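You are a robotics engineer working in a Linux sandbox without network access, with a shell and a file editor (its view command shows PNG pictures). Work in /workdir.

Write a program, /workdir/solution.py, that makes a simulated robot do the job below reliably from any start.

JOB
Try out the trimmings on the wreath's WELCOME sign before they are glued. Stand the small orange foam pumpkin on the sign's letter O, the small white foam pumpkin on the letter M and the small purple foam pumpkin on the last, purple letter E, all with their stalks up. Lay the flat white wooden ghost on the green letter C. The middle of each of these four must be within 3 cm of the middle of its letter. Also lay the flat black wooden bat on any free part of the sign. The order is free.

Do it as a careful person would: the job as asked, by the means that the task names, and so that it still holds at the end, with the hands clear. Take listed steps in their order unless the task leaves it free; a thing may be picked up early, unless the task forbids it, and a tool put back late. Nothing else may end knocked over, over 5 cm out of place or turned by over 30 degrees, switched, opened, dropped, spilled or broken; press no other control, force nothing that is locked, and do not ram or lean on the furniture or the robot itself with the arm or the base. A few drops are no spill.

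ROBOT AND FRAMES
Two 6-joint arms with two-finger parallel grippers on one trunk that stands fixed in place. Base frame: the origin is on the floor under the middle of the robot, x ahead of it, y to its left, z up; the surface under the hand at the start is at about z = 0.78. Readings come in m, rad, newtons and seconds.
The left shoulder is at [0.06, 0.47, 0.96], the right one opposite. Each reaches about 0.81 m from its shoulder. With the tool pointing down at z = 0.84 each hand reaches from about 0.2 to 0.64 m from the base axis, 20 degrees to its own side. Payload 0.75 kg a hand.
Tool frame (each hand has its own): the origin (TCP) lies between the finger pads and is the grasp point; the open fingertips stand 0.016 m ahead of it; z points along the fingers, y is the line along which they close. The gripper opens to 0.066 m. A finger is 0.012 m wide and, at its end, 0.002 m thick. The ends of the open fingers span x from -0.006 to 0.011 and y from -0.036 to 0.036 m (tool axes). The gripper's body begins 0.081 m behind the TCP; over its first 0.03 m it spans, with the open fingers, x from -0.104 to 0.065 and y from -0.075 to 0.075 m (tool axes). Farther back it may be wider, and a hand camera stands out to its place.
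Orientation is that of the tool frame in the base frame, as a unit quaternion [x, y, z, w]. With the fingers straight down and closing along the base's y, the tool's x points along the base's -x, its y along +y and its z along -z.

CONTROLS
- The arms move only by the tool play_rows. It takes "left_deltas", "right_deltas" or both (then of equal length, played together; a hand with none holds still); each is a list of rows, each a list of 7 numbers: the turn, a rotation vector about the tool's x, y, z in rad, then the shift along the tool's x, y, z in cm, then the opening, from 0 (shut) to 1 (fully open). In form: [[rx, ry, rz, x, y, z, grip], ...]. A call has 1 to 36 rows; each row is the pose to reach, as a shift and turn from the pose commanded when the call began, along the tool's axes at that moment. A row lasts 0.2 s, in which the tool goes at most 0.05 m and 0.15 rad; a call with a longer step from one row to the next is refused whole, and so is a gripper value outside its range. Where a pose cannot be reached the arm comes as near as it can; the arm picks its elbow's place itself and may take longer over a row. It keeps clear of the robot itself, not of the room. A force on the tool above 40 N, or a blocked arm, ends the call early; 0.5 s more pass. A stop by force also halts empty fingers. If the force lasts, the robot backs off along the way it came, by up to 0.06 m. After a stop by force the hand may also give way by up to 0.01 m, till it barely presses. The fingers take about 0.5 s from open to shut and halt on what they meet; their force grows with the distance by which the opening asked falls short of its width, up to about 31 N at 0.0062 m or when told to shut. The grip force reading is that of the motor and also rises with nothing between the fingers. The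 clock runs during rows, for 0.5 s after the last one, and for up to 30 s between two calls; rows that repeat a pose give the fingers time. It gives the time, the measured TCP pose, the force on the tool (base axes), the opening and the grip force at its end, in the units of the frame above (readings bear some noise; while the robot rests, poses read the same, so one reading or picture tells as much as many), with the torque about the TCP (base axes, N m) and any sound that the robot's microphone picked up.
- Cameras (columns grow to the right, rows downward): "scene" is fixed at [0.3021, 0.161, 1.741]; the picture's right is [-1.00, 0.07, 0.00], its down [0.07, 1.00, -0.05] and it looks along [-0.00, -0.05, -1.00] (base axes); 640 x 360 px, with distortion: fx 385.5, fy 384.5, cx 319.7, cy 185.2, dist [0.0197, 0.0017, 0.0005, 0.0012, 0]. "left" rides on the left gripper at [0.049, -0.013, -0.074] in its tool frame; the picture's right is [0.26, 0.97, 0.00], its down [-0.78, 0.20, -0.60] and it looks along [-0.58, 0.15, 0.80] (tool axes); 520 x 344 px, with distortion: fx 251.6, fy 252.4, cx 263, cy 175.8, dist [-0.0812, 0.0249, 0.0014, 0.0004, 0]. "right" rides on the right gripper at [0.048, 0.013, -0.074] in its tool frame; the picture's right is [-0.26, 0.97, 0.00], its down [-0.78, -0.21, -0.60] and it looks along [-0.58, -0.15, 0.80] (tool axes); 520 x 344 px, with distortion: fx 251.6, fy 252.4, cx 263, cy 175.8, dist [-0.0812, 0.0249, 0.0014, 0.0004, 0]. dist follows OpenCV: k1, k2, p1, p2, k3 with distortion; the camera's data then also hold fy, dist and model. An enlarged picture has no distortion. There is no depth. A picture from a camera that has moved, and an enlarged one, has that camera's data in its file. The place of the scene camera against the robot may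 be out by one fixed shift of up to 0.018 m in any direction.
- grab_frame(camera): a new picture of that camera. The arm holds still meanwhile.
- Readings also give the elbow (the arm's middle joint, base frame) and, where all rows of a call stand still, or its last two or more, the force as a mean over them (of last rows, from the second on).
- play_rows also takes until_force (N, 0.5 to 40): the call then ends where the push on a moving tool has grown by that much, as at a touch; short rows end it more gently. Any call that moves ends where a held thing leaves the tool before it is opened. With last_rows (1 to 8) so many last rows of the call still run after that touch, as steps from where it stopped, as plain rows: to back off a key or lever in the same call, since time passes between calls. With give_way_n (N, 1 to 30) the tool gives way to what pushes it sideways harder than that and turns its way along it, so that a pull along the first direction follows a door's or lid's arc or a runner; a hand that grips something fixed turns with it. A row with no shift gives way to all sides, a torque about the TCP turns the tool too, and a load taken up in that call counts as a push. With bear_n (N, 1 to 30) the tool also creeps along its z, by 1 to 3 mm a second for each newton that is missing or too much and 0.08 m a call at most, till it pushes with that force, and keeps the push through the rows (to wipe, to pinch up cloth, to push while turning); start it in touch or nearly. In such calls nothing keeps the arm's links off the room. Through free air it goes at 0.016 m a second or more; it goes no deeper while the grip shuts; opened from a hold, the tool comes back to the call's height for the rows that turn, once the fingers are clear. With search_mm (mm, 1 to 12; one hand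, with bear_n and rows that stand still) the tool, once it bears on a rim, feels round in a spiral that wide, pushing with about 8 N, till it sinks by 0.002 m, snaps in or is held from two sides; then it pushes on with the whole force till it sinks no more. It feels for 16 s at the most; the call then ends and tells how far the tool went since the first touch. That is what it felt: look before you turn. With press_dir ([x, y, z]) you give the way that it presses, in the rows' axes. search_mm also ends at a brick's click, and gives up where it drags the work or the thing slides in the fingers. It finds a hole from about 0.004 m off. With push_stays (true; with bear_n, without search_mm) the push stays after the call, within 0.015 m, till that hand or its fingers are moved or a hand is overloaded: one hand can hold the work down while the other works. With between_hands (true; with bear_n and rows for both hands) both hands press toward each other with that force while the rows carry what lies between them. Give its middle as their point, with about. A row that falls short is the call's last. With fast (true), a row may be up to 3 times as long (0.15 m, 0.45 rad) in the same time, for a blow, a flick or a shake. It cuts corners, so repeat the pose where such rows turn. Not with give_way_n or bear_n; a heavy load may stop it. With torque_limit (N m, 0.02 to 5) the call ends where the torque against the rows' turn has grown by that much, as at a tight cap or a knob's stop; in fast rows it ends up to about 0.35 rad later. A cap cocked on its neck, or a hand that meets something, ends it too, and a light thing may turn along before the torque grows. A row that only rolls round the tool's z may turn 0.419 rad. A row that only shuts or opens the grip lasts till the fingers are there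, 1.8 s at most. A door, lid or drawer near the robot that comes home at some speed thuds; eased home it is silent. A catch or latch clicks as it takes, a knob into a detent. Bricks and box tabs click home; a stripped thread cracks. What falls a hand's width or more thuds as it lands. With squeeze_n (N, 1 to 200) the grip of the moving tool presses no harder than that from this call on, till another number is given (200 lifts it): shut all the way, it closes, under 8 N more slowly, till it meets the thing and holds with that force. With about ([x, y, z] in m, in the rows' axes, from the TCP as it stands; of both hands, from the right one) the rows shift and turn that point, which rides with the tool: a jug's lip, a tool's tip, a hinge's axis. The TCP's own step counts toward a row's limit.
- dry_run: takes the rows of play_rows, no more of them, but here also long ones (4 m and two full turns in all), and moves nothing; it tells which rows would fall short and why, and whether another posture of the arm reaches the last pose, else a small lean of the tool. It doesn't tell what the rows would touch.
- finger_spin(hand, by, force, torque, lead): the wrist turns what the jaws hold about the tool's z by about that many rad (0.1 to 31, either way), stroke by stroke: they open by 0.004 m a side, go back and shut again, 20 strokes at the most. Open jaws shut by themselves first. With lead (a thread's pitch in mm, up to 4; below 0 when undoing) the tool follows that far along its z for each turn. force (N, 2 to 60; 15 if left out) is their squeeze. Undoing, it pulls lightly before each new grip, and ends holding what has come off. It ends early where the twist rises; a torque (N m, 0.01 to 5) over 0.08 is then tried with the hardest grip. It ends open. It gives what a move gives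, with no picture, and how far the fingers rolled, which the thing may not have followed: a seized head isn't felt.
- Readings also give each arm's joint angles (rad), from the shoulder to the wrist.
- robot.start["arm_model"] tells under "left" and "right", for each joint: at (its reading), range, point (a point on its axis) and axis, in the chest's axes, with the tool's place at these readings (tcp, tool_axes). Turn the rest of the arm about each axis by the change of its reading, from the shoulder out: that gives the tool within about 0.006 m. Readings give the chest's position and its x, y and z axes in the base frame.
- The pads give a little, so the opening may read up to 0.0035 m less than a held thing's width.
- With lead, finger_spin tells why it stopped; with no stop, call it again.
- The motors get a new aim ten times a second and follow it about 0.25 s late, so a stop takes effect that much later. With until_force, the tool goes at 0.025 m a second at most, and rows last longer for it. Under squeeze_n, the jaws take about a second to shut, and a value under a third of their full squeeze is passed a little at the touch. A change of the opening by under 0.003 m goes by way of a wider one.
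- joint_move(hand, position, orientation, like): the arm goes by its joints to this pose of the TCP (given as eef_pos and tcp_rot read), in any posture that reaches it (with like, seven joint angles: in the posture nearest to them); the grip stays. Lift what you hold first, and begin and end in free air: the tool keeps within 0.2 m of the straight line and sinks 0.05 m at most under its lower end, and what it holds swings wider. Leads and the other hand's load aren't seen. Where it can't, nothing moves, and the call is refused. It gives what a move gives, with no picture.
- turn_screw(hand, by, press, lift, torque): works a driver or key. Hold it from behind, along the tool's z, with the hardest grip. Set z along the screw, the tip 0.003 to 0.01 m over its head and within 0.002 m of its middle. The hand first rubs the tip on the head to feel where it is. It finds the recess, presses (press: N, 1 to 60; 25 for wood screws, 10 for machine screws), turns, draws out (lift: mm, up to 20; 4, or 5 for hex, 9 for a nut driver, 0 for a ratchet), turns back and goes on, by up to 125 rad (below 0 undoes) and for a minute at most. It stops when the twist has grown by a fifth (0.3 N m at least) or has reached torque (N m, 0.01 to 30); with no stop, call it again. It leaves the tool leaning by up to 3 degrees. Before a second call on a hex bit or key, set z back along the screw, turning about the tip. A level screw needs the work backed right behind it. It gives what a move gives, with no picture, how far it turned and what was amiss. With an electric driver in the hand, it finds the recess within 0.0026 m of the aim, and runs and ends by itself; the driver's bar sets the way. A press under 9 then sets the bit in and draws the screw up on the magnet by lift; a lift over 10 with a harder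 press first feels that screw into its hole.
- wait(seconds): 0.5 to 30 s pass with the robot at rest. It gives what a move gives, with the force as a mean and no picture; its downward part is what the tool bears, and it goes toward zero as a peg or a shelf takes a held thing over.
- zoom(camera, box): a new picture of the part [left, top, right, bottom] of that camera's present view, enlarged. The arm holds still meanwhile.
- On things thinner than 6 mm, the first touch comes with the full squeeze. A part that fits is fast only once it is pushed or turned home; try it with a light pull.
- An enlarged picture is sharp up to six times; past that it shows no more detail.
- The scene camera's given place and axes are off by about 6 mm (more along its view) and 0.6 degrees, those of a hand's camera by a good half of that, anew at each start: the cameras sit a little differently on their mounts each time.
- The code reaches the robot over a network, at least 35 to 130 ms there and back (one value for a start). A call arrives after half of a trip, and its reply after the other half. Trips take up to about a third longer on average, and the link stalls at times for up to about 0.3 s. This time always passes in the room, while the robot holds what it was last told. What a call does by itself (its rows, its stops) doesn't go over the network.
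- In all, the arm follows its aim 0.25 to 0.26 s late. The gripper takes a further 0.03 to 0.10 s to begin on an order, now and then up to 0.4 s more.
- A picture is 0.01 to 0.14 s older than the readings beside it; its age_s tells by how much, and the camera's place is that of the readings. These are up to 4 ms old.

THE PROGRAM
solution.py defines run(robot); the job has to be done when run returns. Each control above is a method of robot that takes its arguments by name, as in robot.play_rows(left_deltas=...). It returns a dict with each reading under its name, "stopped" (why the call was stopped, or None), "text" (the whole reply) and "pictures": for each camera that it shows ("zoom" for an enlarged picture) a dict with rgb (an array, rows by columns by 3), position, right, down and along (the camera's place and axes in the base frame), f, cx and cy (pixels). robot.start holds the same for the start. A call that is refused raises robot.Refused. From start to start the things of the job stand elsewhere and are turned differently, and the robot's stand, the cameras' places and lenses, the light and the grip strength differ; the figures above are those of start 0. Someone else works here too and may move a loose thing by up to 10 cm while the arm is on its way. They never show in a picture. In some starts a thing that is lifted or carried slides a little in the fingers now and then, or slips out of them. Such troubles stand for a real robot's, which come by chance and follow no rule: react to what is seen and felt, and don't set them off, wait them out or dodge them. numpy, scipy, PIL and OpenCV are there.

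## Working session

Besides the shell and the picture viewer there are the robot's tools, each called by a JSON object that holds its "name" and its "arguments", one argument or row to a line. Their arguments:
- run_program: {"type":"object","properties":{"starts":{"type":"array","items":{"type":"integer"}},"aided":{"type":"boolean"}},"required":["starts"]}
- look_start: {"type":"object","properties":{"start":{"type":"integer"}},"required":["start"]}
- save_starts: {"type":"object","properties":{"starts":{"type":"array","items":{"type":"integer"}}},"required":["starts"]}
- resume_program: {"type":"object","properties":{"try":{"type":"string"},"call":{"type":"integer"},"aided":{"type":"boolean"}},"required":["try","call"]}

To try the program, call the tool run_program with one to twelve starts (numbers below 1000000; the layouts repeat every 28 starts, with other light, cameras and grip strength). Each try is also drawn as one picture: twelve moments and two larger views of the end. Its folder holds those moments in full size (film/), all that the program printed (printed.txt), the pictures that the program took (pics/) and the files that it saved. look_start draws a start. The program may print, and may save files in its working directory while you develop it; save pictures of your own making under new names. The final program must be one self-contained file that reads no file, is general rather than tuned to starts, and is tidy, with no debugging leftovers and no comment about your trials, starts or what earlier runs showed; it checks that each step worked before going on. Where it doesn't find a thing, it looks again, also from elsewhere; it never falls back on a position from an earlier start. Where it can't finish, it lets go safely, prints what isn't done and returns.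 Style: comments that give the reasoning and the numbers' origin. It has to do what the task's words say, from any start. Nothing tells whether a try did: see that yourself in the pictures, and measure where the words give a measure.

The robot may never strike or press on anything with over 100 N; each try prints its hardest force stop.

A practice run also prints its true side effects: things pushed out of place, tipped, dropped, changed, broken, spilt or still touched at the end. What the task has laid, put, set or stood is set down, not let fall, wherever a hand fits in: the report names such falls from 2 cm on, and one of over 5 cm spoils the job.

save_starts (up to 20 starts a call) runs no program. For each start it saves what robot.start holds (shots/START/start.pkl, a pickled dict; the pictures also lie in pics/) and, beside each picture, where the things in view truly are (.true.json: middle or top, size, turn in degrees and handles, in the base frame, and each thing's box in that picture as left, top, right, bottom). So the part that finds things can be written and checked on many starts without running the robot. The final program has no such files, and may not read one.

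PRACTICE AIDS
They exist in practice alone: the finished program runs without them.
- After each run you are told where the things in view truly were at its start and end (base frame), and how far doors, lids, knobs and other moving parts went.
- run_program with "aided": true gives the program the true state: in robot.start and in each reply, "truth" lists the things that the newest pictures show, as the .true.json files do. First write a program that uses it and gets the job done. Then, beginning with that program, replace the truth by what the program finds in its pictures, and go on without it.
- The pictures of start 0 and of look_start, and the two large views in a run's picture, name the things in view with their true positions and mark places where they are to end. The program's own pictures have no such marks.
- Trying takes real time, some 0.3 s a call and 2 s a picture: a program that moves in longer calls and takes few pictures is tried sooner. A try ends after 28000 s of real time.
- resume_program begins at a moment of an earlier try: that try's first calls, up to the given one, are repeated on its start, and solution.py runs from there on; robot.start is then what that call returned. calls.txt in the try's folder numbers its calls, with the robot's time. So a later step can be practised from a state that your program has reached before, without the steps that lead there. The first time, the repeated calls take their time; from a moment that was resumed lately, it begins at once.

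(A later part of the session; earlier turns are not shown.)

```bash
cd /workdir; cat dev/p1_see.py
```

```text
"""Set three foam pumpkins, a wooden ghost and a wooden bat on the WELCOME sign.

The work goes in rounds. With both arms parked the scene camera surveys the table;
one trimming that is not in its place is then fetched, and the next survey checks
the result. So a missed grip, a slip or a thing moved by someone else only costs
another round.

All places are kept as the scene camera sees them. Each arm is fitted to that frame
by matching its hand camera's pictures to the survey, which takes out the errors of
the camera mounts and of the joint readings together. Units are m, rad and N.
"""
from dataclasses import dataclass, replace

import cv2
import numpy as np
from scipy.optimize import least_squares
from scipy.spatial.transform import Rotation

DEG = np.pi / 180


def symmetric(right_half_mm):
    """A closed outline in metres from its right half in millimetres."""
    half = np.array(right_half_mm) / 1000
    return np.vstack([half, half[::-1] * [-1, 1]])


def turned(points, yaw):
    c, s = np.cos(yaw), np.sin(yaw)
    return np.asarray(points) @ np.array([[c, s], [-s, c]])


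def wrapped(angle):
    return (angle + np.pi) % (2 * np.pi) - np.pi


def length(vectors):
    return np.linalg.norm(vectors, axis=-1)


# ---------------------------------------------------------------------------
# The things. Sizes and outlines are measured on enlarged views from above.
# ---------------------------------------------------------------------------

TABLE = 0.78
SIGN_FACE = TABLE + 0.004       # 3 mm board, one edge resting on the 2 mm cutting mat
WORK_AREA = np.array([[0.14, -0.66], [0.74, 0.66]])     # what the two hands can reach

SIGN_HALF = np.array([0.230, 0.075])    # of its shortest plank; own x runs from W to E
# The seven pennants of W, E, L, C, O, M, E hang from a sagging string.
LETTERS = np.array([(0.0645 * k, 0.001 + 0.0015 * k * k) for k in range(-3, 4)])
PENNANT = symmetric([(28, 42), (28, -28), (0, -51)])
PENNANTS = [at + turned(PENNANT, 0.03 * (k - 3)) for k, at in enumerate(LETTERS)]
# How each pennant differs from the brown board in green, red/green and blue/green.
ORANGE, CREAM, PURPLE, GREEN = (1, 1, -1), (1, -1, 0), (1, 0, 1), (1, -1, -1)
PENNANT_TINTS = np.array([ORANGE, CREAM, PURPLE, GREEN, ORANGE, CREAM, PURPLE])

PLY = 0.003                     # thickness of ghost and bat
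OUTLINES = {
    "ghost": symmetric([(0, 32), (9, 30), (16, 20), (17, 6), (26, 8), (28, 2), (19, -8),
                        (22, -31), (13, -26), (7, -32), (0, -27.5)]),
    "bat": symmetric([(2, 12), (6, 17.5), (7, 7), (14, 7.5), (20, 18.5), (31, 14.5),
                      (40, 4.5), (42, -10.5), (34, -5), (26.5, -5), (20, -13.5),
                      (14, -8), (7, -10), (0, -18.5)]),
}
PUMPKIN_RADIUS = 0.025
PUMPKIN_MIDDLE = 0.018          # height of its widest girth, half that of its body
STALK_FOOT, STALK_TOP, STALK_RADIUS = 0.035, 0.049, 0.004
PUMPKINS = ("purple pumpkin", "white pumpkin", "orange pumpkin")

LETTER_OF = {"ghost": 3, "orange pumpkin": 4, "white pumpkin": 5, "purple pumpkin": 6}
# The ghost goes on while the sign is bare, then the pumpkins from the end inward, so
# that each has one neighbour at most. The bat comes last, as the free part of the
# sign also serves to pass things from hand to hand.
TRIMMINGS = ("ghost", *PUMPKINS, "bat")


@dataclass
class Thing:
    """Something that lies or stands level on a floor: the table or the sign."""
    name: str
    xy: np.ndarray
    yaw: float = 0.0
    floor: float = TABLE
    score: float = 0.0
    upright: bool = True

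    def to_world(self, points):
        return self.xy + turned(points, self.yaw)

    def to_own(self, points):
        return turned(points - self.xy, -self.yaw)


def inset(sign, points):
    """How far points lie inside the sign's edge; negative outside."""
    return (SIGN_HALF - np.abs(sign.to_own(points))).min(axis=-1)


# ---------------------------------------------------------------------------
# Seeing
# ---------------------------------------------------------------------------

@dataclass
class View:
    """A picture with its lens, its camera's pose and a mask of the usable pixels."""
    rgb: np.ndarray
    lens: np.ndarray
    dist: np.ndarray
    position: np.ndarray
    axes: np.ndarray
    usable: np.ndarray

    @classmethod
    def of(cls, picture):
        lens = np.array([[picture["f"], 0, picture["cx"]],
                         [0, picture.get("fy", picture["f"]), picture["cy"]], [0, 0, 1.0]])
        axes = np.array([picture["right"], picture["down"], picture["along"]]).T
        return cls(picture["rgb"], lens, np.array(picture.get("dist", np.zeros(5)), float),
                   np.array(picture["position"]), Rotation.from_matrix(axes).as_matrix(),
                   np.ones(picture["rgb"].shape[:2], np.uint8))

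    def project(self, points):
        local = (points - self.position) @ self.axes
        depth = np.maximum(local[..., 2], 0.3 * length(local))  # keeps the rear out of view
        x, y = local[..., 0] / depth, local[..., 1] / depth
        k1, k2, p1, p2, k3 = self.dist
        r = x * x + y * y
        gain = 1 + r * (k1 + r * (k2 + r * k3))
        bent = np.stack([x * gain + 2 * p1 * x * y + p2 * (r + 2 * x * x),
                         y * gain + 2 * p2 * x * y + p1 * (r + 2 * y * y)], axis=-1)
        return bent * np.diag(self.lens)[:2] + self.lens[:2, 2]

    def cast(self, points, z):
        """Where the rays through these points meet the level plane at height z."""
        rays = points - self.position
        return (self.position + rays * ((z - self.position[2]) / rays[:, 2])[:, None])[:, :2]

    def from_above(self, xy, z):
        """The picture laid on a grid of places at height z, and where it is valid."""
        pixels = self.project(lifted(xy, z)).astype(np.float32)
        image = cv2.remap(self.rgb, pixels, None, cv2.INTER_LINEAR,
                          borderMode=cv2.BORDER_REPLICATE)
        return image.astype(np.float32), cv2.remap(self.usable, pixels, None, cv2.INTER_NEAREST)


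def lifted(xy, z):
    return np.concatenate([xy, np.broadcast_to(z, xy.shape[:-1])[..., None]], axis=-1)


def grid(area, step):
    (x0, y0), (x1, y1) = area
    return np.stack(np.meshgrid(np.arange(x0, x1, step), np.arange(y0, y1, step)), axis=-1)


def around(xy, reach):
    return np.array([xy - reach, xy + reach])


def blurred(image, sigma):
    return cv2.GaussianBlur(image, (0, 0), sigma)


def stencil(outline, step, reach=None):
    """A filled outline as a kernel whose middle is the outline's origin."""
    size = 2 * int((reach or np.abs(outline).max()) / step + 2) + 1
    fine = np.zeros((4 * size, 4 * size), np.uint8)
    cv2.fillPoly(fine, [np.round(4 * outline / step + 2 * size - 0.5).astype(np.int32)], 255)
    return cv2.resize(fine, (size, size), interpolation=cv2.INTER_AREA).astype(np.float32) / 255


def summed(field, kernel):
    return cv2.filter2D(field.astype(np.float32), -1, kernel, borderType=cv2.BORDER_CONSTANT)


def girth(outline):
    return length(outline - np.roll(outline, 1, axis=0)).sum()


def log_colours(view, xy, z):
    """Red, green and blue as logarithms, so that edges look alike in any light."""
    image, valid = view.from_above(xy, z)
    # The 12 grey levels keep the grain of black parts from counting as colour.
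    return np.log(blurred(image, 1.0) + 12).transpose(2, 0, 1), valid


def inflow(channel, valid, faint):
    """A field whose sum inside an outline, over the outline's length, is the share of
    the outline along which the channel rises inward (Gauss's theorem). Slopes below
    `faint` count less, all stronger ones alike, so glare and shade matter little."""
    dy, dx = np.gradient(channel)
    weight = valid / np.sqrt(dx * dx + dy * dy + faint ** 2)
    return -np.gradient(dx * weight, axis=1) - np.gradient(dy * weight, axis=0)


def sign_scores(view, xy, step, yaws):
    (red, green, blue), valid = log_colours(view, xy, SIGN_FACE)
    fields = [inflow(channel, valid, 0.015) for channel in (green, red - green, blue - green)]
    total = np.abs(PENNANT_TINTS).sum() * girth(PENNANT) / step
    for yaw in yaws:
        shapes = np.array([stencil(turned(p, yaw), step, SIGN_HALF[0]) for p in PENNANTS])
        kernels = np.tensordot(PENNANT_TINTS.T, shapes, 1).astype(np.float32)
        yield sum(summed(field, kernel) for field, kernel in zip(fields, kernels)) / total


def flat_scores(view, name, floor, xy, step, yaws):
    """In blue the ghost is lighter, in red the bat is darker, than wood, sign or mat."""
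    (red, _, blue), valid = log_colours(view, xy, floor + PLY)
    field = inflow(blue if name == "ghost" else -red, valid, 0.03)
    outline = OUTLINES[name]
    for yaw in yaws:
        yield summed(field, stencil(turned(outline, yaw), step)) * step / girth(outline)


def silhouette(view, xy, floor, rings):
    """The outline of a stack of (radius, height) rings at xy, as this view casts it
    on the level of a pumpkin's middle."""
    circle = np.array([turned([1, 0], a) for a in np.arange(0, 360, 15) * DEG])
    points = np.vstack([lifted(xy + radius * circle, floor + z) for radius, z in rings])
    flat = view.cast(points, floor + PUMPKIN_MIDDLE) - xy
    return cv2.convexHull(flat.astype(np.float32))[:, 0]


def pumpkin_cues(view, name, floor, xy, step):
    """Three maps from 0 to 1: a round rim, the right colour in it, a stalk on top."""
    colours, valid = log_colours(view, xy, floor + PUMPKIN_MIDDLE)
    red, green, blue = colours
    middle = xy.mean(axis=(0, 1))
    # The grooves between the ribs make the rim 1 mm smaller on average.
    outline = silhouette(view, middle, floor,
                         [((PUMPKIN_RADIUS - 0.001) * np.cos(a), PUMPKIN_MIDDLE * (1 + np.sin(a)))
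                          for a in np.arange(-75, 76, 15) * DEG])
    body = stencil(outline, step, 0.05)
    stalk, collar = (stencil(silhouette(view, middle, floor, [(r, STALK_FOOT), (r, STALK_TOP)]),
                             step, 0.05) for r in (STALK_RADIUS, 3 * STALK_RADIUS))

    def mean(field, kernel):
        return summed(field * valid, kernel) / kernel.sum()

    # The rim may be lighter or darker than the ground, so edge directions are compared
    # by their doubled angles, as squares of complex numbers.
    slopes = [dx + 1j * dy for dy, dx in map(np.gradient, (green, 3 * (red - blue)))]
    edges = valid * sum(s * s for s in slopes) / (sum(abs(s) ** 2 for s in slopes) + 0.02 ** 2)
    dy, dx = np.gradient(blurred(body, 0.7))
    normals = (dx + 1j * dy) ** 2 / (np.hypot(dx, dy) + 1e-6)
    rim = (summed(edges.real, normals.real) + summed(edges.imag, normals.imag)) / abs(normals).sum()

    # Log ratios: bare wood has red/green near 0.3 and green/blue near 0.4; orange foam
    # has twice that, purple foam more blue than green, white foam nearly no tint.
    if name == "orange pumpkin":
        match = np.minimum(red - green - 0.35, green - blue - 0.45)
    elif name == "purple pumpkin":
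        match = np.minimum(red - green - 0.1, blue - green - 0.3)
    else:
        match = np.minimum(0.6 - np.ptp(colours, axis=0), green - np.log(70))
    colour = mean(np.clip(match / 0.2, 0, 1), body)

    dark = np.clip(mean(colours.max(axis=0), collar - stalk) - mean(colours.max(axis=0), stalk), 0, 1)
    # The stalk is bent, and may stand 4 mm off the middle to any side.
    slack = 2 * round(0.004 / step) + 1
    return rim, colour, cv2.dilate(dark, cv2.getStructuringElement(cv2.MORPH_ELLIPSE, (slack, slack)))


def matches(view, name, floor, area, step, yaws, count=1, radius=np.inf):
    """The best places for a thing within `radius` of the area's middle."""
    xy = grid(area, step)
    if name == "sign":
        scores = np.array(list(sign_scores(view, xy, step, yaws)))
    elif name in OUTLINES:
        scores = np.array(list(flat_scores(view, name, floor, xy, step, yaws)))
    else:
        rim, colour, stalk = pumpkin_cues(view, name, floor, xy, step)
        scores = ((rim + 0.5 * np.minimum(stalk, 0.5)) * np.clip(colour / 0.3 - 1, 0, 1))[None]
    scores[:, length(xy - area.mean(axis=0)) > radius] = -1
    for _ in range(count):
        k, row, col = np.unravel_index(scores.argmax(), scores.shape)
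        t = Thing(name, xy[row, col], yaws[k], floor, scores[k, row, col])
        if name in PUMPKINS: t.cues = np.array([rim[row, col], colour[row, col], stalk[row, col]])
        yield t
        scores[:, length(xy - xy[row, col]) < 0.02] = -1


def find(view, name, area, known):
    """The best match in the area, or None. `known` holds the things already found."""
    step, turn, reach, count = (0.003, 2 * DEG, 0.25, 1) if name == "sign" else (0.002, 8 * DEG, 0.06, 6)
    found = []
    for rough in matches(view, name, TABLE, area, step, np.arange(-np.pi, np.pi, turn), count):
        on_sign = name != "sign" and "sign" in known and inset(known["sign"], rough.xy) > 0
        found += matches(view, name, SIGN_FACE if on_sign else TABLE, around(rough.xy, reach),
                         0.4 * step, rough.yaw + turn * np.linspace(-0.8, 0.8, 9), radius=0.012)
    if name == "white pumpkin" and "ghost" in known:
        # The ghost's round head with a dark eye in it looks much the same.
        found = [thing for thing in found if length(thing.xy - known["ghost"].xy) > 0.025]
    found.sort(key=lambda thing: -thing.score)
    debug("find", view, name, area, dict(known), found)
    return found[0] if found and found[0].score > LEAST_SCORE[name] else None


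LEAST_SCORE = {"sign": 0.25, "ghost": 0.65, "bat": 0.65, **dict.fromkeys(PUMPKINS, 0.85)}


def detail(image):
    return blurred(image, 1.0) - blurred(image, 4.0)


def matched_patches(view, survey, sign, half, search):
    """Pairs of points: where this view puts a patch of the table, and where the survey
    has it. Patch size and search range are in mm."""
    height = view.position[2] - TABLE
    reach = min(1.7 * height, 0.33)     # beyond 60 degrees of slant the view is too coarse
    xy = grid(around(view.position[:2], reach + search / 1000), 0.001)
    on_sign = inset(sign, xy) > -0.005
    z = np.where(on_sign, SIGN_FACE, TABLE + 0.002)     # what else has a pattern is the mat
    (seen, valid), (mapped, _) = view.from_above(xy, z), survey.from_above(xy, z)
    seen, mapped = detail(seen), detail(mapped)
    valid[length(xy - view.position[:2]) > reach] = 0
    valid = cv2.erode(valid, np.ones((2 * half + 3, 2 * half + 3)))
    if search > 12:                     # the mat's grid repeats every 25 mm
        valid[~on_sign] = 0
    here, shifts, wide = [], [], half + search
    for row, col in np.argwhere(valid[::12, ::12]) * 12:
        patch = seen[row - half:row + half + 1, col - half:col + half + 1]
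        if patch.std() < 3:
            continue
        fit = cv2.matchTemplate(mapped[row - wide:row + wide + 1, col - wide:col + wide + 1],
                                patch, cv2.TM_CCOEFF_NORMED)
        v, u = np.unravel_index(fit.argmax(), fit.shape)
        if fit[v, u] > 0.55 and 0 < v < fit.shape[0] - 1 and 0 < u < fit.shape[1] - 1:
            du, dv = ((c - a) / (4 * b - 2 * a - 2 * c + 1e-9)      # a parabola's top
                      for a, b, c in (fit[v, u - 1:u + 2], fit[v - 1:v + 2, u]))
            here.append([*xy[row, col], z[row, col]])
            shifts.append([u + du - search, v + dv - search, 0])
    here = np.reshape(here, (-1, 3))
    return here, here + np.reshape(shifts, (-1, 3)) / 1000


def registered(view, survey, sign):
    """A hand camera's view with the pose at which it agrees with the survey, or None."""
    def moved(change):
        return replace(view, position=view.position + change[:3],
                       axes=Rotation.from_rotvec(change[3:]).as_matrix() @ view.axes)

    def misfit(change):
        other = moved(change)
        points = other.position + (here - view.position) @ view.axes @ other.axes.T
        gaps = other.cast(points, there[:, 2]) - there[:, :2]
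        return np.r_[gaps.ravel() / noise, change[:3] / 0.03, change[3:] / 0.1]

    for half, search, noise in ((20, 60, 0.003), (16, 10, 0.001), (14, 5, 0.0006), (14, 3, 0.0006)):
        here, there = matched_patches(view, survey, sign, half, search)
        if len(here) < 8:
            return None
        shifts = there - here
        alike = length(shifts[:, None] - shifts) < 0.010
        largest = alike[alike.sum(axis=1).argmax()]
        here, there = here[largest], there[largest]
        fit = least_squares(misfit, np.zeros(6), loss="soft_l1", x_scale=0.01)
        view = moved(fit.x)
    good = length(fit.fun[:-6].reshape(-1, 2)) * noise < 0.001
    debug("reg", good.sum(), len(good))
    return view if good.sum() >= 60 and good.mean() > 0.6 else None
```

```bash
cd /workdir; cat dev/p2_arm.py
```

```text
# ---------------------------------------------------------------------------
# The arms. An "aim" is [x, y, z, yaw, lean] of the TCP in the survey's frame: the
# fingers point down, leaning forward toward the heading `yaw`, and close level.
# ---------------------------------------------------------------------------

FULL_OPENING = 0.066
TIP_CORNER = np.array([0.0085, 0.0, 0.016])     # a fingertip's corner on the camera's side
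HAND_LENGTH = 0.200             # from wrist to TCP in the arm model
FULL_STRETCH = 0.607            # from shoulder to wrist, likewise
JOINTS = [0, 1, 3, 4, 5, 6]     # the third of the seven readings is a fixed joint
TRAVEL_HEIGHT = TABLE + 0.13    # the fingertips pass 6 cm above the stalks

# What calibration may adjust, with the error to expect in each: the joints' zeros,
# the shoulder's sag per metre of reach, shift and scale of the survey's frame, and
# shift and turn of the hand camera on its mount.
ZEROS, SAG, SHIFT, SCALE = slice(0, 6), 6, slice(7, 10), 10
MOUNT_SHIFT, MOUNT_TURN = slice(11, 14), slice(14, 17)
SPREAD = np.r_[[0.02] * 3, [0.05] * 3, 0.02, [0.02] * 3, 0.012, [0.004] * 3, [0.006] * 3]


class Setback(Exception):
    """A step did not work out; the next round starts from a fresh look."""


def tool_axes(yaw, lean):
    return Rotation.from_euler("ZY", [yaw, np.pi - lean]).as_matrix()


def pose_gap(goal, pose):
    return np.r_[goal[0] - pose[0], Rotation.from_matrix(goal[1] @ pose[1].T).as_rotvec()]


class Arm:
    def __init__(self, robot, side):
        self.robot, self.side, self.reading = robot, side, robot.start
        self.outward = 1 if side == "left" else -1
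        self.model = {key: np.array(value) for key, value in robot.start["arm_model"][side].items()}
        self.chest = np.array(robot.start["chest position"])
        self.errors = np.zeros(len(SPREAD))
        self.command = np.array(self.read("eef_pos")), Rotation.from_quat(self.read("tcp_rot")).as_matrix()
        self.command_known = False
        self.opening = FULL_OPENING
        # Friction leaves each joint behind its command, the shoulder by over a centimetre
        # at the hand. The lead it needs is learnt for both ways of moving.
        self.leads = np.array([[-3, -32, -5, -5, -15, -5], [3, 12, 12, 5, -6, 5]]) / 1000
        self.rising = np.zeros(6, int)
        camera, (tcp, axes) = View.of(robot.start["pictures"][side]), self.command
        self.mount = axes.T @ (camera.position - tcp), axes.T @ camera.axes
        self.beside_fingers = camera.usable

    def read(self, name):
        return self.reading[f"{self.side}_{name}"]

    def joints(self):
        return np.array(self.read("joint angles"))[JOINTS]

    def chain(self, joints):
        """TCP, tool axes and Jacobian by the robot's own model."""
        turn, shift, hinges = np.eye(3), self.chest, []
        for k, angle in zip(JOINTS, joints):
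            axis, point = self.model["axis"][k], self.model["point"][k]
            hinges.append((turn @ axis, turn @ point + shift))
            step = cv2.Rodrigues(axis * (angle - self.model["at"][k]))[0]
            turn, shift = turn @ step, shift + turn @ (point - step @ point)
        tcp = turn @ self.model["tcp"] + shift
        axes, points = np.array(hinges).transpose(1, 0, 2)
        return tcp, turn @ self.model["tool_axes"].T, np.c_[np.cross(axes, tcp - points), axes].T

    def tool_pose(self, joints, errors):
        """Where the tool truly is, in the survey's frame, at these joint readings."""
        joints = joints + errors[ZEROS]
        joints[1] += errors[SAG] * (length((self.chain(joints)[0] - self.model["point"][1])[:2]) - 0.45)
        tcp, axes, _ = self.chain(joints)
        return self.in_survey(tcp, errors), axes

    @staticmethod
    def in_survey(point, errors):
        return point + errors[SHIFT] + errors[SCALE] * (point - [0.4, 0, TABLE])

    def camera_pose(self, joints, errors):
        tcp, axes = self.tool_pose(joints, errors)
        return (tcp + axes @ (self.mount[0] + errors[MOUNT_SHIFT]),
                axes @ cv2.Rodrigues(errors[MOUNT_TURN])[0] @ self.mount[1])

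    def shoulder(self):
        return self.in_survey(self.chest + self.model["point"][1], self.errors)

    def heading(self, xy):
        """The yaw that points straight away from the shoulder."""
        away = xy - self.shoulder()[:2]
        return np.arctan2(away[..., 1], away[..., 0])

    def aim(self):
        """Where the hand is now."""
        tcp, axes = self.tool_pose(self.joints(), self.errors)
        heading = self.heading(tcp[:2])
        yaw = heading + wrapped(np.arctan2(-axes[0, 1], axes[1, 1]) - heading)
        return np.r_[tcp, yaw, np.arcsin(-axes[2, 0])]

    def within_reach(self, aim):
        """The aim, drawn in toward the shoulder if the arm would be fully stretched."""
        wrist = aim[:3] - HAND_LENGTH * tool_axes(*aim[3:])[:, 2] - self.shoulder()
        allowed = np.sqrt((FULL_STRETCH - 0.008) ** 2 - wrist[2] ** 2)
        return aim - np.r_[wrist[:2] * max(0, 1 - allowed / length(wrist[:2])), 0, 0, 0]

    def joints_for(self, aim, joints):
        goal = aim[:3], tool_axes(*aim[3:])
        for _ in range(5):
            gap = pose_gap(goal, self.tool_pose(joints, self.errors))
            jacobian = self.chain(joints)[2]
            joints = joints + np.linalg.solve(jacobian.T @ jacobian + 1e-5 * np.eye(6), jacobian.T @ gap)
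        return joints

    def play(self, poses, **options):
        """Command these poses, one a row."""
        for first in range(0, len(poses), 36):
            batch, (tcp, axes) = poses[first:first + 36], self.command
            rows = [[*Rotation.from_matrix(axes.T @ turn).as_rotvec(), *(100 * axes.T @ (place - tcp)),
                     self.opening / FULL_OPENING] for place, turn in batch]
            self.reading = self.robot.play_rows(**{f"{self.side}_deltas": np.array(rows).tolist()}, **options)
            self.command = batch[-1]
            if self.reading["stopped"] or "out of reach" in self.reading["text"]:
                self.command, self.command_known = self.chain(self.joints())[:2], False
                raise Setback(self.reading["stopped"] or "the hand did not get there")

    def move(self, *aims, speed=0.15):
        """Go along straight lines through the aims, slowing down toward the last."""
        corners = np.array([self.aim(), *aims])
        legs = np.diff(corners, axis=0)
        # In rows of 0.2 s. Of a row's 0.15 rad, 0.04 are left for changes of the lead.
        marks = np.r_[0, np.cumsum(np.maximum(length(legs[:, :3]) / (0.2 * speed), length(legs[:, 3:]) / 0.11))]
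        to_go = np.r_[0, 0, 0.1, 0.4, np.arange(1, marks[-1])]
        joints = turning_point = self.joints()
        rising, poses = self.rising.copy(), []
        for mark in marks[-1] - to_go[to_go <= marks[-1]][::-1]:
            aim = np.array([np.interp(mark, marks, column) for column in corners.T])
            joints = self.joints_for(self.within_reach(aim), joints)
            under_way = np.abs(joints - turning_point) > 0.002
            rising[under_way] = (joints > turning_point)[under_way]
            turning_point = np.where(under_way, joints, turning_point)
            lead = self.leads[rising, range(6)]
            if not poses:               # take up the friction first, so all joints start together
                poses = self.steps(self.command, self.chain(self.joints() + lead)[:2])
            poses += self.steps(poses[-1], self.chain(joints + lead)[:2])
        self.play(poses)
        self.rising, self.last_lead = rising, joints + lead - self.joints()
        debug("move", self, aims[-1])

    @staticmethod
    def steps(start, end):
        """The way between two poses in as many steps as the rows' limits ask for."""
        gap = pose_gap(end, start)
        count = int(max(length(gap[:3]) / 0.048, length(gap[3:]) / 0.145)) + 1
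        return [(start[0] + part[:3], cv2.Rodrigues(part[3:])[0] @ start[1])
                for part in np.outer(np.arange(1, count + 1) / count, gap)]

    def go(self, *aims, within=0.01, speed=0.15):
        """Move through free air, learning the joints' leads, till the last aim is met."""
        for _ in range(4):
            self.move(*aims, speed=speed)
            self.leads[self.rising, range(6)] = np.clip(self.last_lead, -0.06, 0.06)
            aims = aims[-1:]
            if length((self.within_reach(aims[0]) - self.aim())[:3]) < within:
                return

    def grip(self, opening, **options):
        self.opening = opening
        self.play([self.command] * 4, **options)

    def park(self):
        """Rise, and swing out to the side, clear of the scene camera's view."""
        here = self.aim()
        if here[2] < TRAVEL_HEIGHT:
            self.go(np.r_[here[:2], TRAVEL_HEIGHT + 0.02, here[3:]], within=0.03)
        if not self.command_known:
            # Rows count from the commanded pose, which no reading tells; this sets it.
            tcp, axes = self.chain(self.joints())[:2]
            self.reading = self.robot.joint_move(
                hand=self.side, position=tcp.tolist(), like=list(self.read("joint angles")),
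                orientation=Rotation.from_matrix(axes).as_quat().tolist())
            self.command, self.command_known = (tcp, axes), True
        self.opening = FULL_OPENING
        self.move(self.gate(), np.array([0.22, 0.70 * self.outward, 1.0, 45 * DEG * self.outward, 0]))

    def gate(self):
        """An aim in front of the shoulder, by which the hand leaves and enters its park."""
        return np.array([0.35, 0.50 * self.outward, 0.98, 0, 0])

    def travel(self, aim, within):
        """Bring the empty hand to an aim from above."""
        here = self.aim()
        first = self.gate() if abs(here[1]) > 0.62 else np.r_[here[:2], max(here[2], TRAVEL_HEIGHT), here[3:]]
        self.go(first, np.r_[aim[:2], max(aim[2] + 0.02, TRAVEL_HEIGHT), aim[3:]], aim, within=within)

    def look(self):
        picture = self.robot.grab_frame(camera=self.side)["pictures"][self.side]
        position, axes = self.camera_pose(self.joints(), self.errors)
        return replace(View.of(picture), position=position, axes=axes, usable=self.beside_fingers)

    def tip_pixels(self, view, errors, nudge=0.0):
        """Where the open fingertips' corners belong in the hand camera's picture."""
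        corners = np.array([TIP_CORNER + [nudge, side * (FULL_OPENING / 2 - nudge), nudge / 2] for side in (-1, 1)])
        return replace(view, position=self.mount[0] + errors[MOUNT_SHIFT],
                       axes=cv2.Rodrigues(errors[MOUNT_TURN])[0] @ self.mount[1]).project(corners)

    def find_fingers(self, views):
        """Mask the open fingers, which are black in every view; give their corners' pixels."""
        dark = np.max([blurred(view.rgb.max(axis=2), 0.7) for view in views], axis=0) < 80
        _, labels, stats, _ = cv2.connectedComponentsWithStats(dark.astype(np.uint8))
        fingers = dark & (stats[:, cv2.CC_STAT_AREA] > 2000)[labels]
        self.beside_fingers = 1 - cv2.dilate(fingers.astype(np.uint8), np.ones((7, 7)))
        pixels, nominal = np.argwhere(fingers)[:, ::-1], np.zeros(len(SPREAD))
        corners = []
        for guess, beyond in zip(self.tip_pixels(views[0], nominal), self.tip_pixels(views[0], nominal, 0.001)):
            near = pixels[length(pixels - guess) < 50]
            corners.append(near[(near @ (beyond - guess)).argmax()] if len(near) else guess)
        return np.array(corners)

    def calibrate(self, survey, sign):
        """Look at the sign in several postures and fit the arm's errors to those views."""
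        along = sorted((sign.to_world([u, 0]) for u in (-0.17, -0.06, 0.06, 0.17)),
                       key=lambda xy: length(xy - self.shoulder()[:2]))
        start = View.of(self.robot.start["pictures"][self.side])
        sightings = []
        # Each posture: the spot looked at, the yaw off the heading, and the lean.
        for postures in (((0, 0, 0), (0, -55, 0), (2, 0, 20), (1, 60, 0)),
                         ((1, 30, 15), (1, -30, 0), (0, 25, 10))):
            shots = []
            for spot, off, lean in postures:
                yaw = self.heading(along[spot]) + off * DEG * self.outward
                back = turned([0.03 + 0.15 * np.sin(lean * DEG), 0], yaw)
                self.travel(np.r_[along[spot] - back, TRAVEL_HEIGHT, yaw, lean * DEG], within=0.05)
                shots.append((self.joints(), self.look()))
            tips = self.find_fingers([start] + [view for _, view in shots])
            for joints, view in shots:
                view = registered(replace(view, usable=self.beside_fingers), survey, sign)
                if view:
                    sightings.append((joints, (view.position, view.axes)))

            def misfit(errors):
                # Backlash leaves about 1 mm and 4 mrad in each view; a corner is good to a pixel.
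                gaps = [pose_gap(pose, self.camera_pose(joints, errors)) / np.repeat([0.001, 0.004], 3)
                        for joints, pose in sightings]
                return np.r_[np.ravel(gaps), (self.tip_pixels(start, errors) - tips).ravel(), errors / SPREAD]

            fit = least_squares(misfit, self.errors, loss="soft_l1", f_scale=2, x_scale=SPREAD)
            self.errors = fit.x
            debug("cal", self, fit, len(sightings))
            if (np.abs(fit.fun[:6 * len(sightings)]).reshape(-1, 6).max(axis=1) < 3).sum() >= 4:
                return
        if len(sightings) < 2:
            raise Setback(f"the {self.side} hand's pictures do not match the survey")
```

```bash
cd /workdir; cat dev/p3_job.py; cat dev/p4_debug.py
```

```text
# ---------------------------------------------------------------------------
# Planning
# ---------------------------------------------------------------------------

# Pinches of the flat things in their own frames: middle, closing direction, width.
# The ghost has parallel sides at its waist; the bat is held by its ears and its tail.
PINCHES = {"ghost": ((0, -0.017), 0, 0.041), "bat": ((0, 0), 90 * DEG, 0.036)}
HOVER = 0.07                    # backed off this far, the fingertips are clear of any stalk
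DECK = np.array([0.175, 0.86])  # front edge and top of the plate that carries the arms
# A hand that points straight down cannot reach the far letters. It keeps one lean from
# pick to place, so that what it carries stays level.
LEANS = np.arange(0, 41, 5) * DEG
YAWS = np.arange(-180, 180, 10) * DEG


def hand_points(opening):
    """Points on fingers and gripper body in the tool frame; the fingers widen from
    their 12 by 3 mm tips to the body, 97 mm behind."""
    points = [(x, side * (opening / 2 + y), 0.016 - 0.097 * t)
              for t in np.linspace(0, 1, 9) for side in (-1, 1)
              for x in (-0.005 - 0.02 * t, 0.003, 0.010 + 0.02 * t) for y in (0, 0.003 + 0.04 * t)]
    points += [(x, y, -0.081) for x in (-0.104, 0.065) for y in (-0.03, 0, 0.03)]
    return np.array(points + [(0.06, y, -0.066) for y in (-0.025, 0, 0.025)])    # the camera


def width_of(name):
    return PINCHES[name][2] if name in PINCHES else 2 * PUMPKIN_RADIUS


def opening_for(name):
    return min(FULL_OPENING, width_of(name) + (0.013 if name in PINCHES else 0.016))


def rim_of(name):
    if name in OUTLINES:
        return OUTLINES[name]
    return np.array([turned([PUMPKIN_RADIUS, 0], a) for a in np.arange(0, 360, 20) * DEG])


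def clearance(arm, points, things):
    """For each set of points, its least distance from the pumpkins and the robot's deck."""
    gap = np.maximum(points[..., 0] - arm.errors[SHIFT][0] - DECK[0], points[..., 2] - DECK[1])
    for thing in things:
        if thing.name in PUMPKINS:      # with its stalk, a pumpkin about fills a ball
            middle = np.r_[thing.xy, thing.floor + 0.021]
            gap = np.minimum(gap, length(points - middle) - PUMPKIN_RADIUS - 0.002)
    return gap.min(axis=-1)


def crowding(gap, wanted):
    """A cost that is nothing with the wanted room and 10 at a touch."""
    return 10 * np.maximum(0, 1 - gap / wanted) ** 2


def grasp_aims(name, xy, floor, own_yaw, yaw, lean):
    """The aims at which the hand holds the thing, for each of the places xy."""
    axes = tool_axes(yaw, lean)
    if name in PINCHES:
        # The very tips hold it, their lowest corners on the floor.
        xy = xy + turned(PINCHES[name][0], own_yaw) - (axes @ [0.004, 0, 0.015])[:2]
        tcp = lifted(xy, floor - (axes @ TIP_CORNER)[2])
    else:
        # The tips reach 11 mm past the widest girth and stay 7 mm off the floor.
        tcp = lifted(xy, floor + PUMPKIN_MIDDLE) - axes @ [0.003, 0, 0.005]
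    return np.c_[tcp, np.tile([yaw, lean], (len(tcp), 1))]


def backed_off(aim, distance):
    return aim - np.r_[distance * tool_axes(*aim[3:])[:, 2], 0, 0]


def best_aim(arm, name, aims, others, extra=0.0):
    """The least awkward of aims that share yaw and lean, with its cost."""
    yaw, lean = aims[0, 3:]
    axes = tool_axes(yaw, lean)
    heading = arm.heading(aims[:, :2])
    twist = wrapped(yaw - heading)
    wrist = aims[:, :3] - (HAND_LENGTH + HOVER / 2) * axes[:, 2] - arm.shoulder()
    hand = aims[:, None, :3] + hand_points(opening_for(name)) @ axes.T
    cost = (extra + 0.3 * twist ** 2 + crowding(clearance(arm, hand, others), 0.018)
            + crowding(FULL_STRETCH - length(wrist), 0.03))
    cost[(length(wrist) > FULL_STRETCH - 0.012) | (length(wrist[:, :2]) < 0.13) | (np.abs(twist) > 135 * DEG)] = np.inf
    k = cost.argmin()
    return cost[k], np.r_[aims[k, :3], heading[k] + twist[k], lean]


def cheapest(options):
    return min(options, key=lambda option: option[0])


def plan_pick(arm, thing, others, lean, yaws=YAWS):
    if thing.name in PINCHES:
        yaws = thing.yaw + PINCHES[thing.name][1] + np.array([-90, 90]) * DEG
    return cheapest(best_aim(arm, thing.name, grasp_aims(thing.name, thing.xy[None], thing.floor, thing.yaw, yaw, lean), others)
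                    for yaw in yaws)


def free_room(sign, rims, others):
    """How far each rim keeps from the sign's edge and from the other trimmings."""
    room = inset(sign, rims)
    for other in others:
        room = np.minimum(room, length(rims - other.xy) - length(rim_of(other.name)).max())
    return room.min(axis=-1)


def plan_place(arm, thing, pick, sign, others, relay=None):
    """Where to put down what was taken at `pick`: on its letter, or else on a free part
    of the sign, within the reach of the arm `relay` if that is to take it on."""
    name, lean = thing.name, pick[4]
    anywhere = relay or name not in LETTER_OF
    if anywhere:
        spots = sign.to_world(grid([(-0.2, -0.03), (0.201, 0.031)], 0.015).reshape(-1, 2))
    else:
        spots = sign.to_world(LETTERS[[LETTER_OF[name]]])
    options = []
    for yaw in YAWS:
        own_yaw = thing.yaw + yaw - pick[3]
        extra = 0.1 * abs(wrapped(yaw - pick[3]))
        if anywhere:
            extra += crowding(free_room(sign, spots[:, None] + turned(rim_of(name), own_yaw), others), 0.03)
        if relay:
            extra += 20 * np.maximum(0, length(spots - relay.shoulder()[:2]) - 0.55)
        options.append(best_aim(arm, name, grasp_aims(name, spots, SIGN_FACE, own_yaw, yaw, lean), others, extra))
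    return cheapest(options)


def plan_move(arms, thing, sign, others):
    """The cost, arm, pick aim and relay arm (or None) for a thing's next move."""
    options = [(np.inf, None, None, None)]
    for arm, other_arm in (arms, arms[::-1]):
        # Passing on helps only with what the other arm cannot well reach already.
        relays = [None] + [other_arm] * int(length(thing.xy - other_arm.shoulder()[:2]) > 0.62 and thing.floor == TABLE)
        for lean in LEANS:
            pick_cost, pick = plan_pick(arm, thing, others, lean)
            for relay in relays if np.isfinite(pick_cost) else []:
                place_cost, _ = plan_place(arm, thing, pick, sign, others, relay)
                lean_cost = 2 * lean + crowding(45 * DEG - lean, 22 * DEG)
                options.append((pick_cost + place_cost + lean_cost + 4 * bool(relay), arm, pick, relay))
    return cheapest(options)


def plan_carry(arm, name, start, place, floor_z, others):
    """Aims from start to above place. The load goes round the pumpkins, low, so that it
    comes to no harm if it slips; over them only where there is no way round."""
    load = lifted(rim_of(name).max() * np.array([turned([1, 0], a) for a in YAWS[::3]]), 0.0)
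    middle = (start + place) / 2
    options = []
    for height, penalty in ((0.028, 0), (0.075, 2)):
        for shift in grid(around(np.zeros(2), 0.121), 0.04).reshape(-1, 2):
            way = np.array([start, middle + np.r_[shift, 0, 0, 0], place])
            way[:, 2] = floor_z + height
            # It must stay over the table, and short of the wreath beyond the sign.
            way[1, 0] = np.clip(way[1, 0], min(start[0], place[0]), max(start[0], place[0]) + 0.08)
            way[1] = arm.within_reach(way[1])
            aims = np.vstack([np.linspace(way[0], way[1], 12), np.linspace(way[1], way[2], 12)])
            hand = hand_points(width_of(name))
            gaps = []
            for aim in aims:
                axes = tool_axes(*aim[3:])
                points = aim[:3] + np.vstack([hand @ axes.T, load + axes @ [0, 0, 0.012]])
                gaps.append(clearance(arm, points, others))
            cost = penalty + length(np.diff(way[:, :2], axis=0)).sum() + crowding(np.array(gaps), 0.025).max()
            options.append((cost, way))
    return cheapest(options)[1]


# ---------------------------------------------------------------------------
# The job
# ---------------------------------------------------------------------------

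NEAR_ENOUGH = 0.016             # of the 30 mm allowed, the rest is left for errors of sight
MOST_TRIES = 7                  # for each trimming


class Job:
    def __init__(self, robot):
        self.robot = robot
        self.arms = Arm(robot, "left"), Arm(robot, "right")
        self.things = {}

    def others(self, name):
        return [thing for thing in self.things.values() if thing.name not in (name, "sign")]

    def overview(self):
        return View.of(self.robot.grab_frame(camera="scene")["pictures"]["scene"])

    def sharp_overview(self):
        """The scene picture at 1 mm a pixel, pieced together from enlargements."""
        view = self.overview()
        gain = np.clip((view.position[2] - TABLE) / view.lens[0, 0] / 0.001, 1.5, 5)
        size = np.array(view.rgb.shape[1::-1])
        lens, large = np.diag([gain, gain, 1]) @ view.lens, tuple((size * gain).astype(int))
        maps = cv2.initUndistortRectifyMap(view.lens, view.dist, None, lens, large, cv2.CV_32FC1)
        rgb = cv2.remap(view.rgb, *maps, cv2.INTER_CUBIC, borderMode=cv2.BORDER_REPLICATE)
        pixels = view.project(lifted(grid([(0.2, -0.5), (0.66, 0.56)], 0.03), TABLE)).reshape(-1, 2)
        pixels = pixels[((pixels > 0) & (pixels < size)).all(axis=1)]
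        tile = size / gain
        for index in np.unique((pixels - pixels.min(axis=0)) // (0.96 * tile), axis=0):
            corner = np.clip(pixels.min(axis=0) + (0.96 * index - 0.02) * tile, 0, size - tile)
            box = np.r_[corner, corner + tile].astype(int).tolist()
            part = View.of(self.robot.zoom(camera="scene", box=box)["pictures"]["zoom"])
            cv2.warpAffine(part.rgb, (lens @ np.linalg.inv(part.lens))[:2], large, rgb,
                           borderMode=cv2.BORDER_TRANSPARENT)
        return replace(view, rgb=rgb, lens=lens, dist=np.zeros(5), usable=np.ones(rgb.shape[:2], np.uint8))

    def survey(self):
        """Find everything anew; the arms must be parked."""
        view, self.things = self.sharp_overview(), {}
        for name in ("sign", *TRIMMINGS):
            thing = find(view, name, WORK_AREA, self.things)
            if thing:
                self.things[name] = thing
        return view

    def in_place(self, name):
        thing, sign = self.things.get(name), self.things.get("sign")
        if not (thing and sign and thing.upright):
            return False
        if name in LETTER_OF:
            return length(sign.to_own(thing.xy) - LETTERS[LETTER_OF[name]]) < NEAR_ENOUGH
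        return free_room(sign, thing.to_world(rim_of(name)), self.others(name)) > 0

    def line_up(self, arm, name, pick):
        """Hover over the thing till the hand camera has it in line; give the final aim."""
        arm.travel(backed_off(pick, HOVER), within=0.004)
        for _ in range(4):
            thing = find(arm.look(), name, around(self.things[name].xy, 0.15), self.things)
            if not thing:
                raise Setback("it is no longer where it was")
            self.things[name] = thing
            cost, pick = plan_pick(arm, thing, self.others(name), pick[4], [pick[3]])
            if cost > 10:
                raise Setback("it has to be taken another way")
            gap = backed_off(pick, HOVER) - arm.aim()
            if length(gap[:3]) < 0.006 and abs(gap[3]) < 6 * DEG:
                return pick
            arm.travel(backed_off(pick, HOVER), within=0.004)
        raise Setback("it does not stay put")

    def pick_up(self, arm, name, pick):
        """Close the fingers on the thing; give the TCP's height over the thing's foot."""
        arm.opening = opening_for(name)
        if name in PINCHES:
            arm.go(backed_off(pick, 0.012), within=0.002, speed=0.08)
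            # Only tips that touch the floor catch a 3 mm edge. The soft arm presses with
            # about 1.4 N for each mm by which it is kept from its aim.
            for depth in (0.003, 0.006, 0.009, 0.012):
                arm.move(pick - [0, 0, depth, 0, 0], speed=0.04)
                if arm.aim()[2] > pick[2] - depth + 0.002:
                    break
        else:
            arm.go(backed_off(pick, 0.035), within=0.003, speed=0.08)
            arm.move(pick, speed=0.06)
        if arm.aim()[2] > pick[2] + 0.008:
            raise Setback("the fingers met something on the way down")
        arm.grip(0.0, squeeze_n=20 if name in PINCHES else 12)
        debug("grip", arm, name, pick)
        if not self.holds(arm, name):
            raise Setback("the fingers missed it")
        return arm.aim()[2] - self.things[name].floor

    @staticmethod
    def holds(arm, name):
        return 0.4 * width_of(name) < arm.read("gripper_width") < width_of(name) + 0.008

    def fetch(self, arm, name, pick, relay):
        pick = self.line_up(arm, name, pick)
        thing, others = self.things[name], self.others(name)
        height = self.pick_up(arm, name, pick)
        try:
            for _ in range(3):
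                sign = self.things["sign"]
                cost, place = plan_place(arm, thing, pick, sign, others, relay)
                if not np.isfinite(cost):
                    raise Setback("its place has got out of reach")
                arm.go(*plan_carry(arm, name, arm.aim(), place, TABLE + height, others), within=0.004, speed=0.1)
                debug("grip", arm, name, place)
                if not self.holds(arm, name):
                    raise Setback("it slipped out of the fingers")
                # The sign is loose too. The arm hides only a part of it.
                now = find(self.overview(), "sign", WORK_AREA, {}) or sign
                if length(now.to_world(LETTERS) - sign.to_world(LETTERS)).max() < 0.008:
                    break
                self.things["sign"] = now
        finally:
            self.let_go(arm, name, height)

    def let_go(self, arm, name, height):
        """Set down what the hand holds right where it is, and open the fingers."""
        if arm.read("gripper_width") > 0.004:
            here = arm.aim()
            floor = SIGN_FACE if inset(self.things["sign"], here[:2]) > 0 else TABLE
            # Fingertips that opened while pressing on the sign would drag it.
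            spare = 0.001 if name in PINCHES else -0.001
            down = np.r_[here[:2], floor + height + spare, here[3:]]
            arm.move(down, speed=0.05)
        arm.grip(opening_for(name))
        debug("grip", arm, name, arm.aim())
        arm.go(arm.aim() + [0, 0, HOVER, 0, 0], within=0.03, speed=0.08)

    def work(self):
        for arm in self.arms:
            arm.park()
        survey = self.survey()
        for arm in self.arms:
            arm.calibrate(survey, self.things["sign"])
            arm.park()
        tries = dict.fromkeys(TRIMMINGS, 0)
        while True:
            self.survey()
            to_do = [name for name in TRIMMINGS if name in self.things and not self.in_place(name) and tries[name] < MOST_TRIES]
            if not to_do:
                return
            name = to_do[0]
            tries[name] += 1
            cost, arm, pick, relay = plan_move(self.arms, self.things[name], self.things["sign"], self.others(name))
            debug("plan", name, cost, arm, pick, relay)
            if not arm:
                continue
            try:
                self.fetch(arm, name, pick, relay)
            except Setback as setback:
                print(f"{name}: {setback}")
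                arm.grip(opening_for(name))
            arm.park()


def run(robot):
    job = Job(robot)
    job.work()
    left = [name for name in TRIMMINGS if not job.in_place(name)]
    print("Not done: " + ", ".join(left) if left else "All five trimmings are in their places.")


import pickle, time
np.set_printoptions(precision=1, suppress=True, linewidth=200)
_LOG, _TXT, _VIEWS, _STATE = [], [], {}, {}
def debug(kind, *a):
    if kind == "find":
        view, name, area, known, found = a
        if id(view.rgb) not in _VIEWS:
            _VIEWS[id(view.rgb)] = (view, dict(vars(view), rgb=cv2.imencode(".jpg", view.rgb, [cv2.IMWRITE_JPEG_QUALITY, 97, cv2.IMWRITE_JPEG_SAMPLING_FACTOR, cv2.IMWRITE_JPEG_SAMPLING_FACTOR_444])[1], usable=cv2.imencode(".png", view.usable)[1]))
        _LOG.append((_VIEWS[id(view.rgb)][1], name, area, {k: dict(vars(v)) for k, v in known.items()}, [dict(vars(f)) for f in found], _STATE.get("truth")))
        f = found[0]
        _TXT.append("  find#%d %s %s %s yaw %.0f score %.2f/%.2f %s" % (len(_LOG) - 1, "S" if view.position[2] > 1.4 else "H", name, 1000 * f.xy, f.yaw / DEG, f.score, max([g.score for g in found if length(g.xy - f.xy) > .02], default=0), np.round(np.array(getattr(f, "cues", 0), float), 2).tolist()))
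    elif kind == "move":
        arm, aim = a
        u = np.array([1000] * 3 + [1 / DEG] * 2)
        _TXT.append("    move %s %s err %s lead %s F %s t %s" % (arm.side[0], (aim * u).round(), (arm.aim() - arm.within_reach(aim)) * u, (1000 * arm.last_lead).round(), arm.read("contact_force"), arm.reading["clock"]))
    elif kind == "cal":
        arm, fit, n = a
        _TXT.append("cal %s n %d %s\n   res %s tips %s" % (arm.side, n, (1000 * fit.x).round(), np.abs(fit.fun[:6 * n]).reshape(-1, 6).max(axis=1), fit.fun[6 * n:6 * n + 4]))
    elif kind == "grip":
        arm, name, aim = a
        _TXT.append("  grip %s w %.1f f %s off %s t %s" % (name, 1000 * arm.read("gripper_width"), arm.read("finger_force"), 1000 * (arm.aim() - aim)[:3], arm.reading["clock"]))
        if _STATE.get("pics"): arm.look()
    elif kind == "plan":
        name, cost, arm, pick, relay = a
        _TXT.append("plan %s cost %.1f %s %s relay %s" % (name, cost, arm and arm.side, arm and pick * ([1000] * 3 + [1 / DEG] * 2), bool(relay)))
    else:
        _TXT.append("  %s %s" % (kind, " ".join(map(str, a))))
class _Spy:
    def __init__(self, r): self._r = r
    def __getattr__(self, n):
        f = getattr(self._r, n)
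        if n in ("start", "Refused"): return f
        def g(**k):
            r = f(**k)
            if r.get("pictures"): _STATE["truth"] = r.get("truth")
            odd = [l for l in r["text"].split("\n") if not l.startswith(("clock", "left_", "right_", "chest", "left joints allow", "right joints allow", "taken")) and "times; it has" not in l]
            if odd or r["stopped"]: _TXT.append("!! %s %s %s t %s" % (n, r["stopped"], odd, r.get("clock")))
            return r
        return g
_run = run
def run(robot):
    _STATE["pics"] = PICS
    try:
        _run(_Spy(robot))
    finally:
        open("out.txt", "w").write("\n".join(_TXT) + "\n")
        pickle.dump(_LOG, open("log.pkl", "wb"))
```

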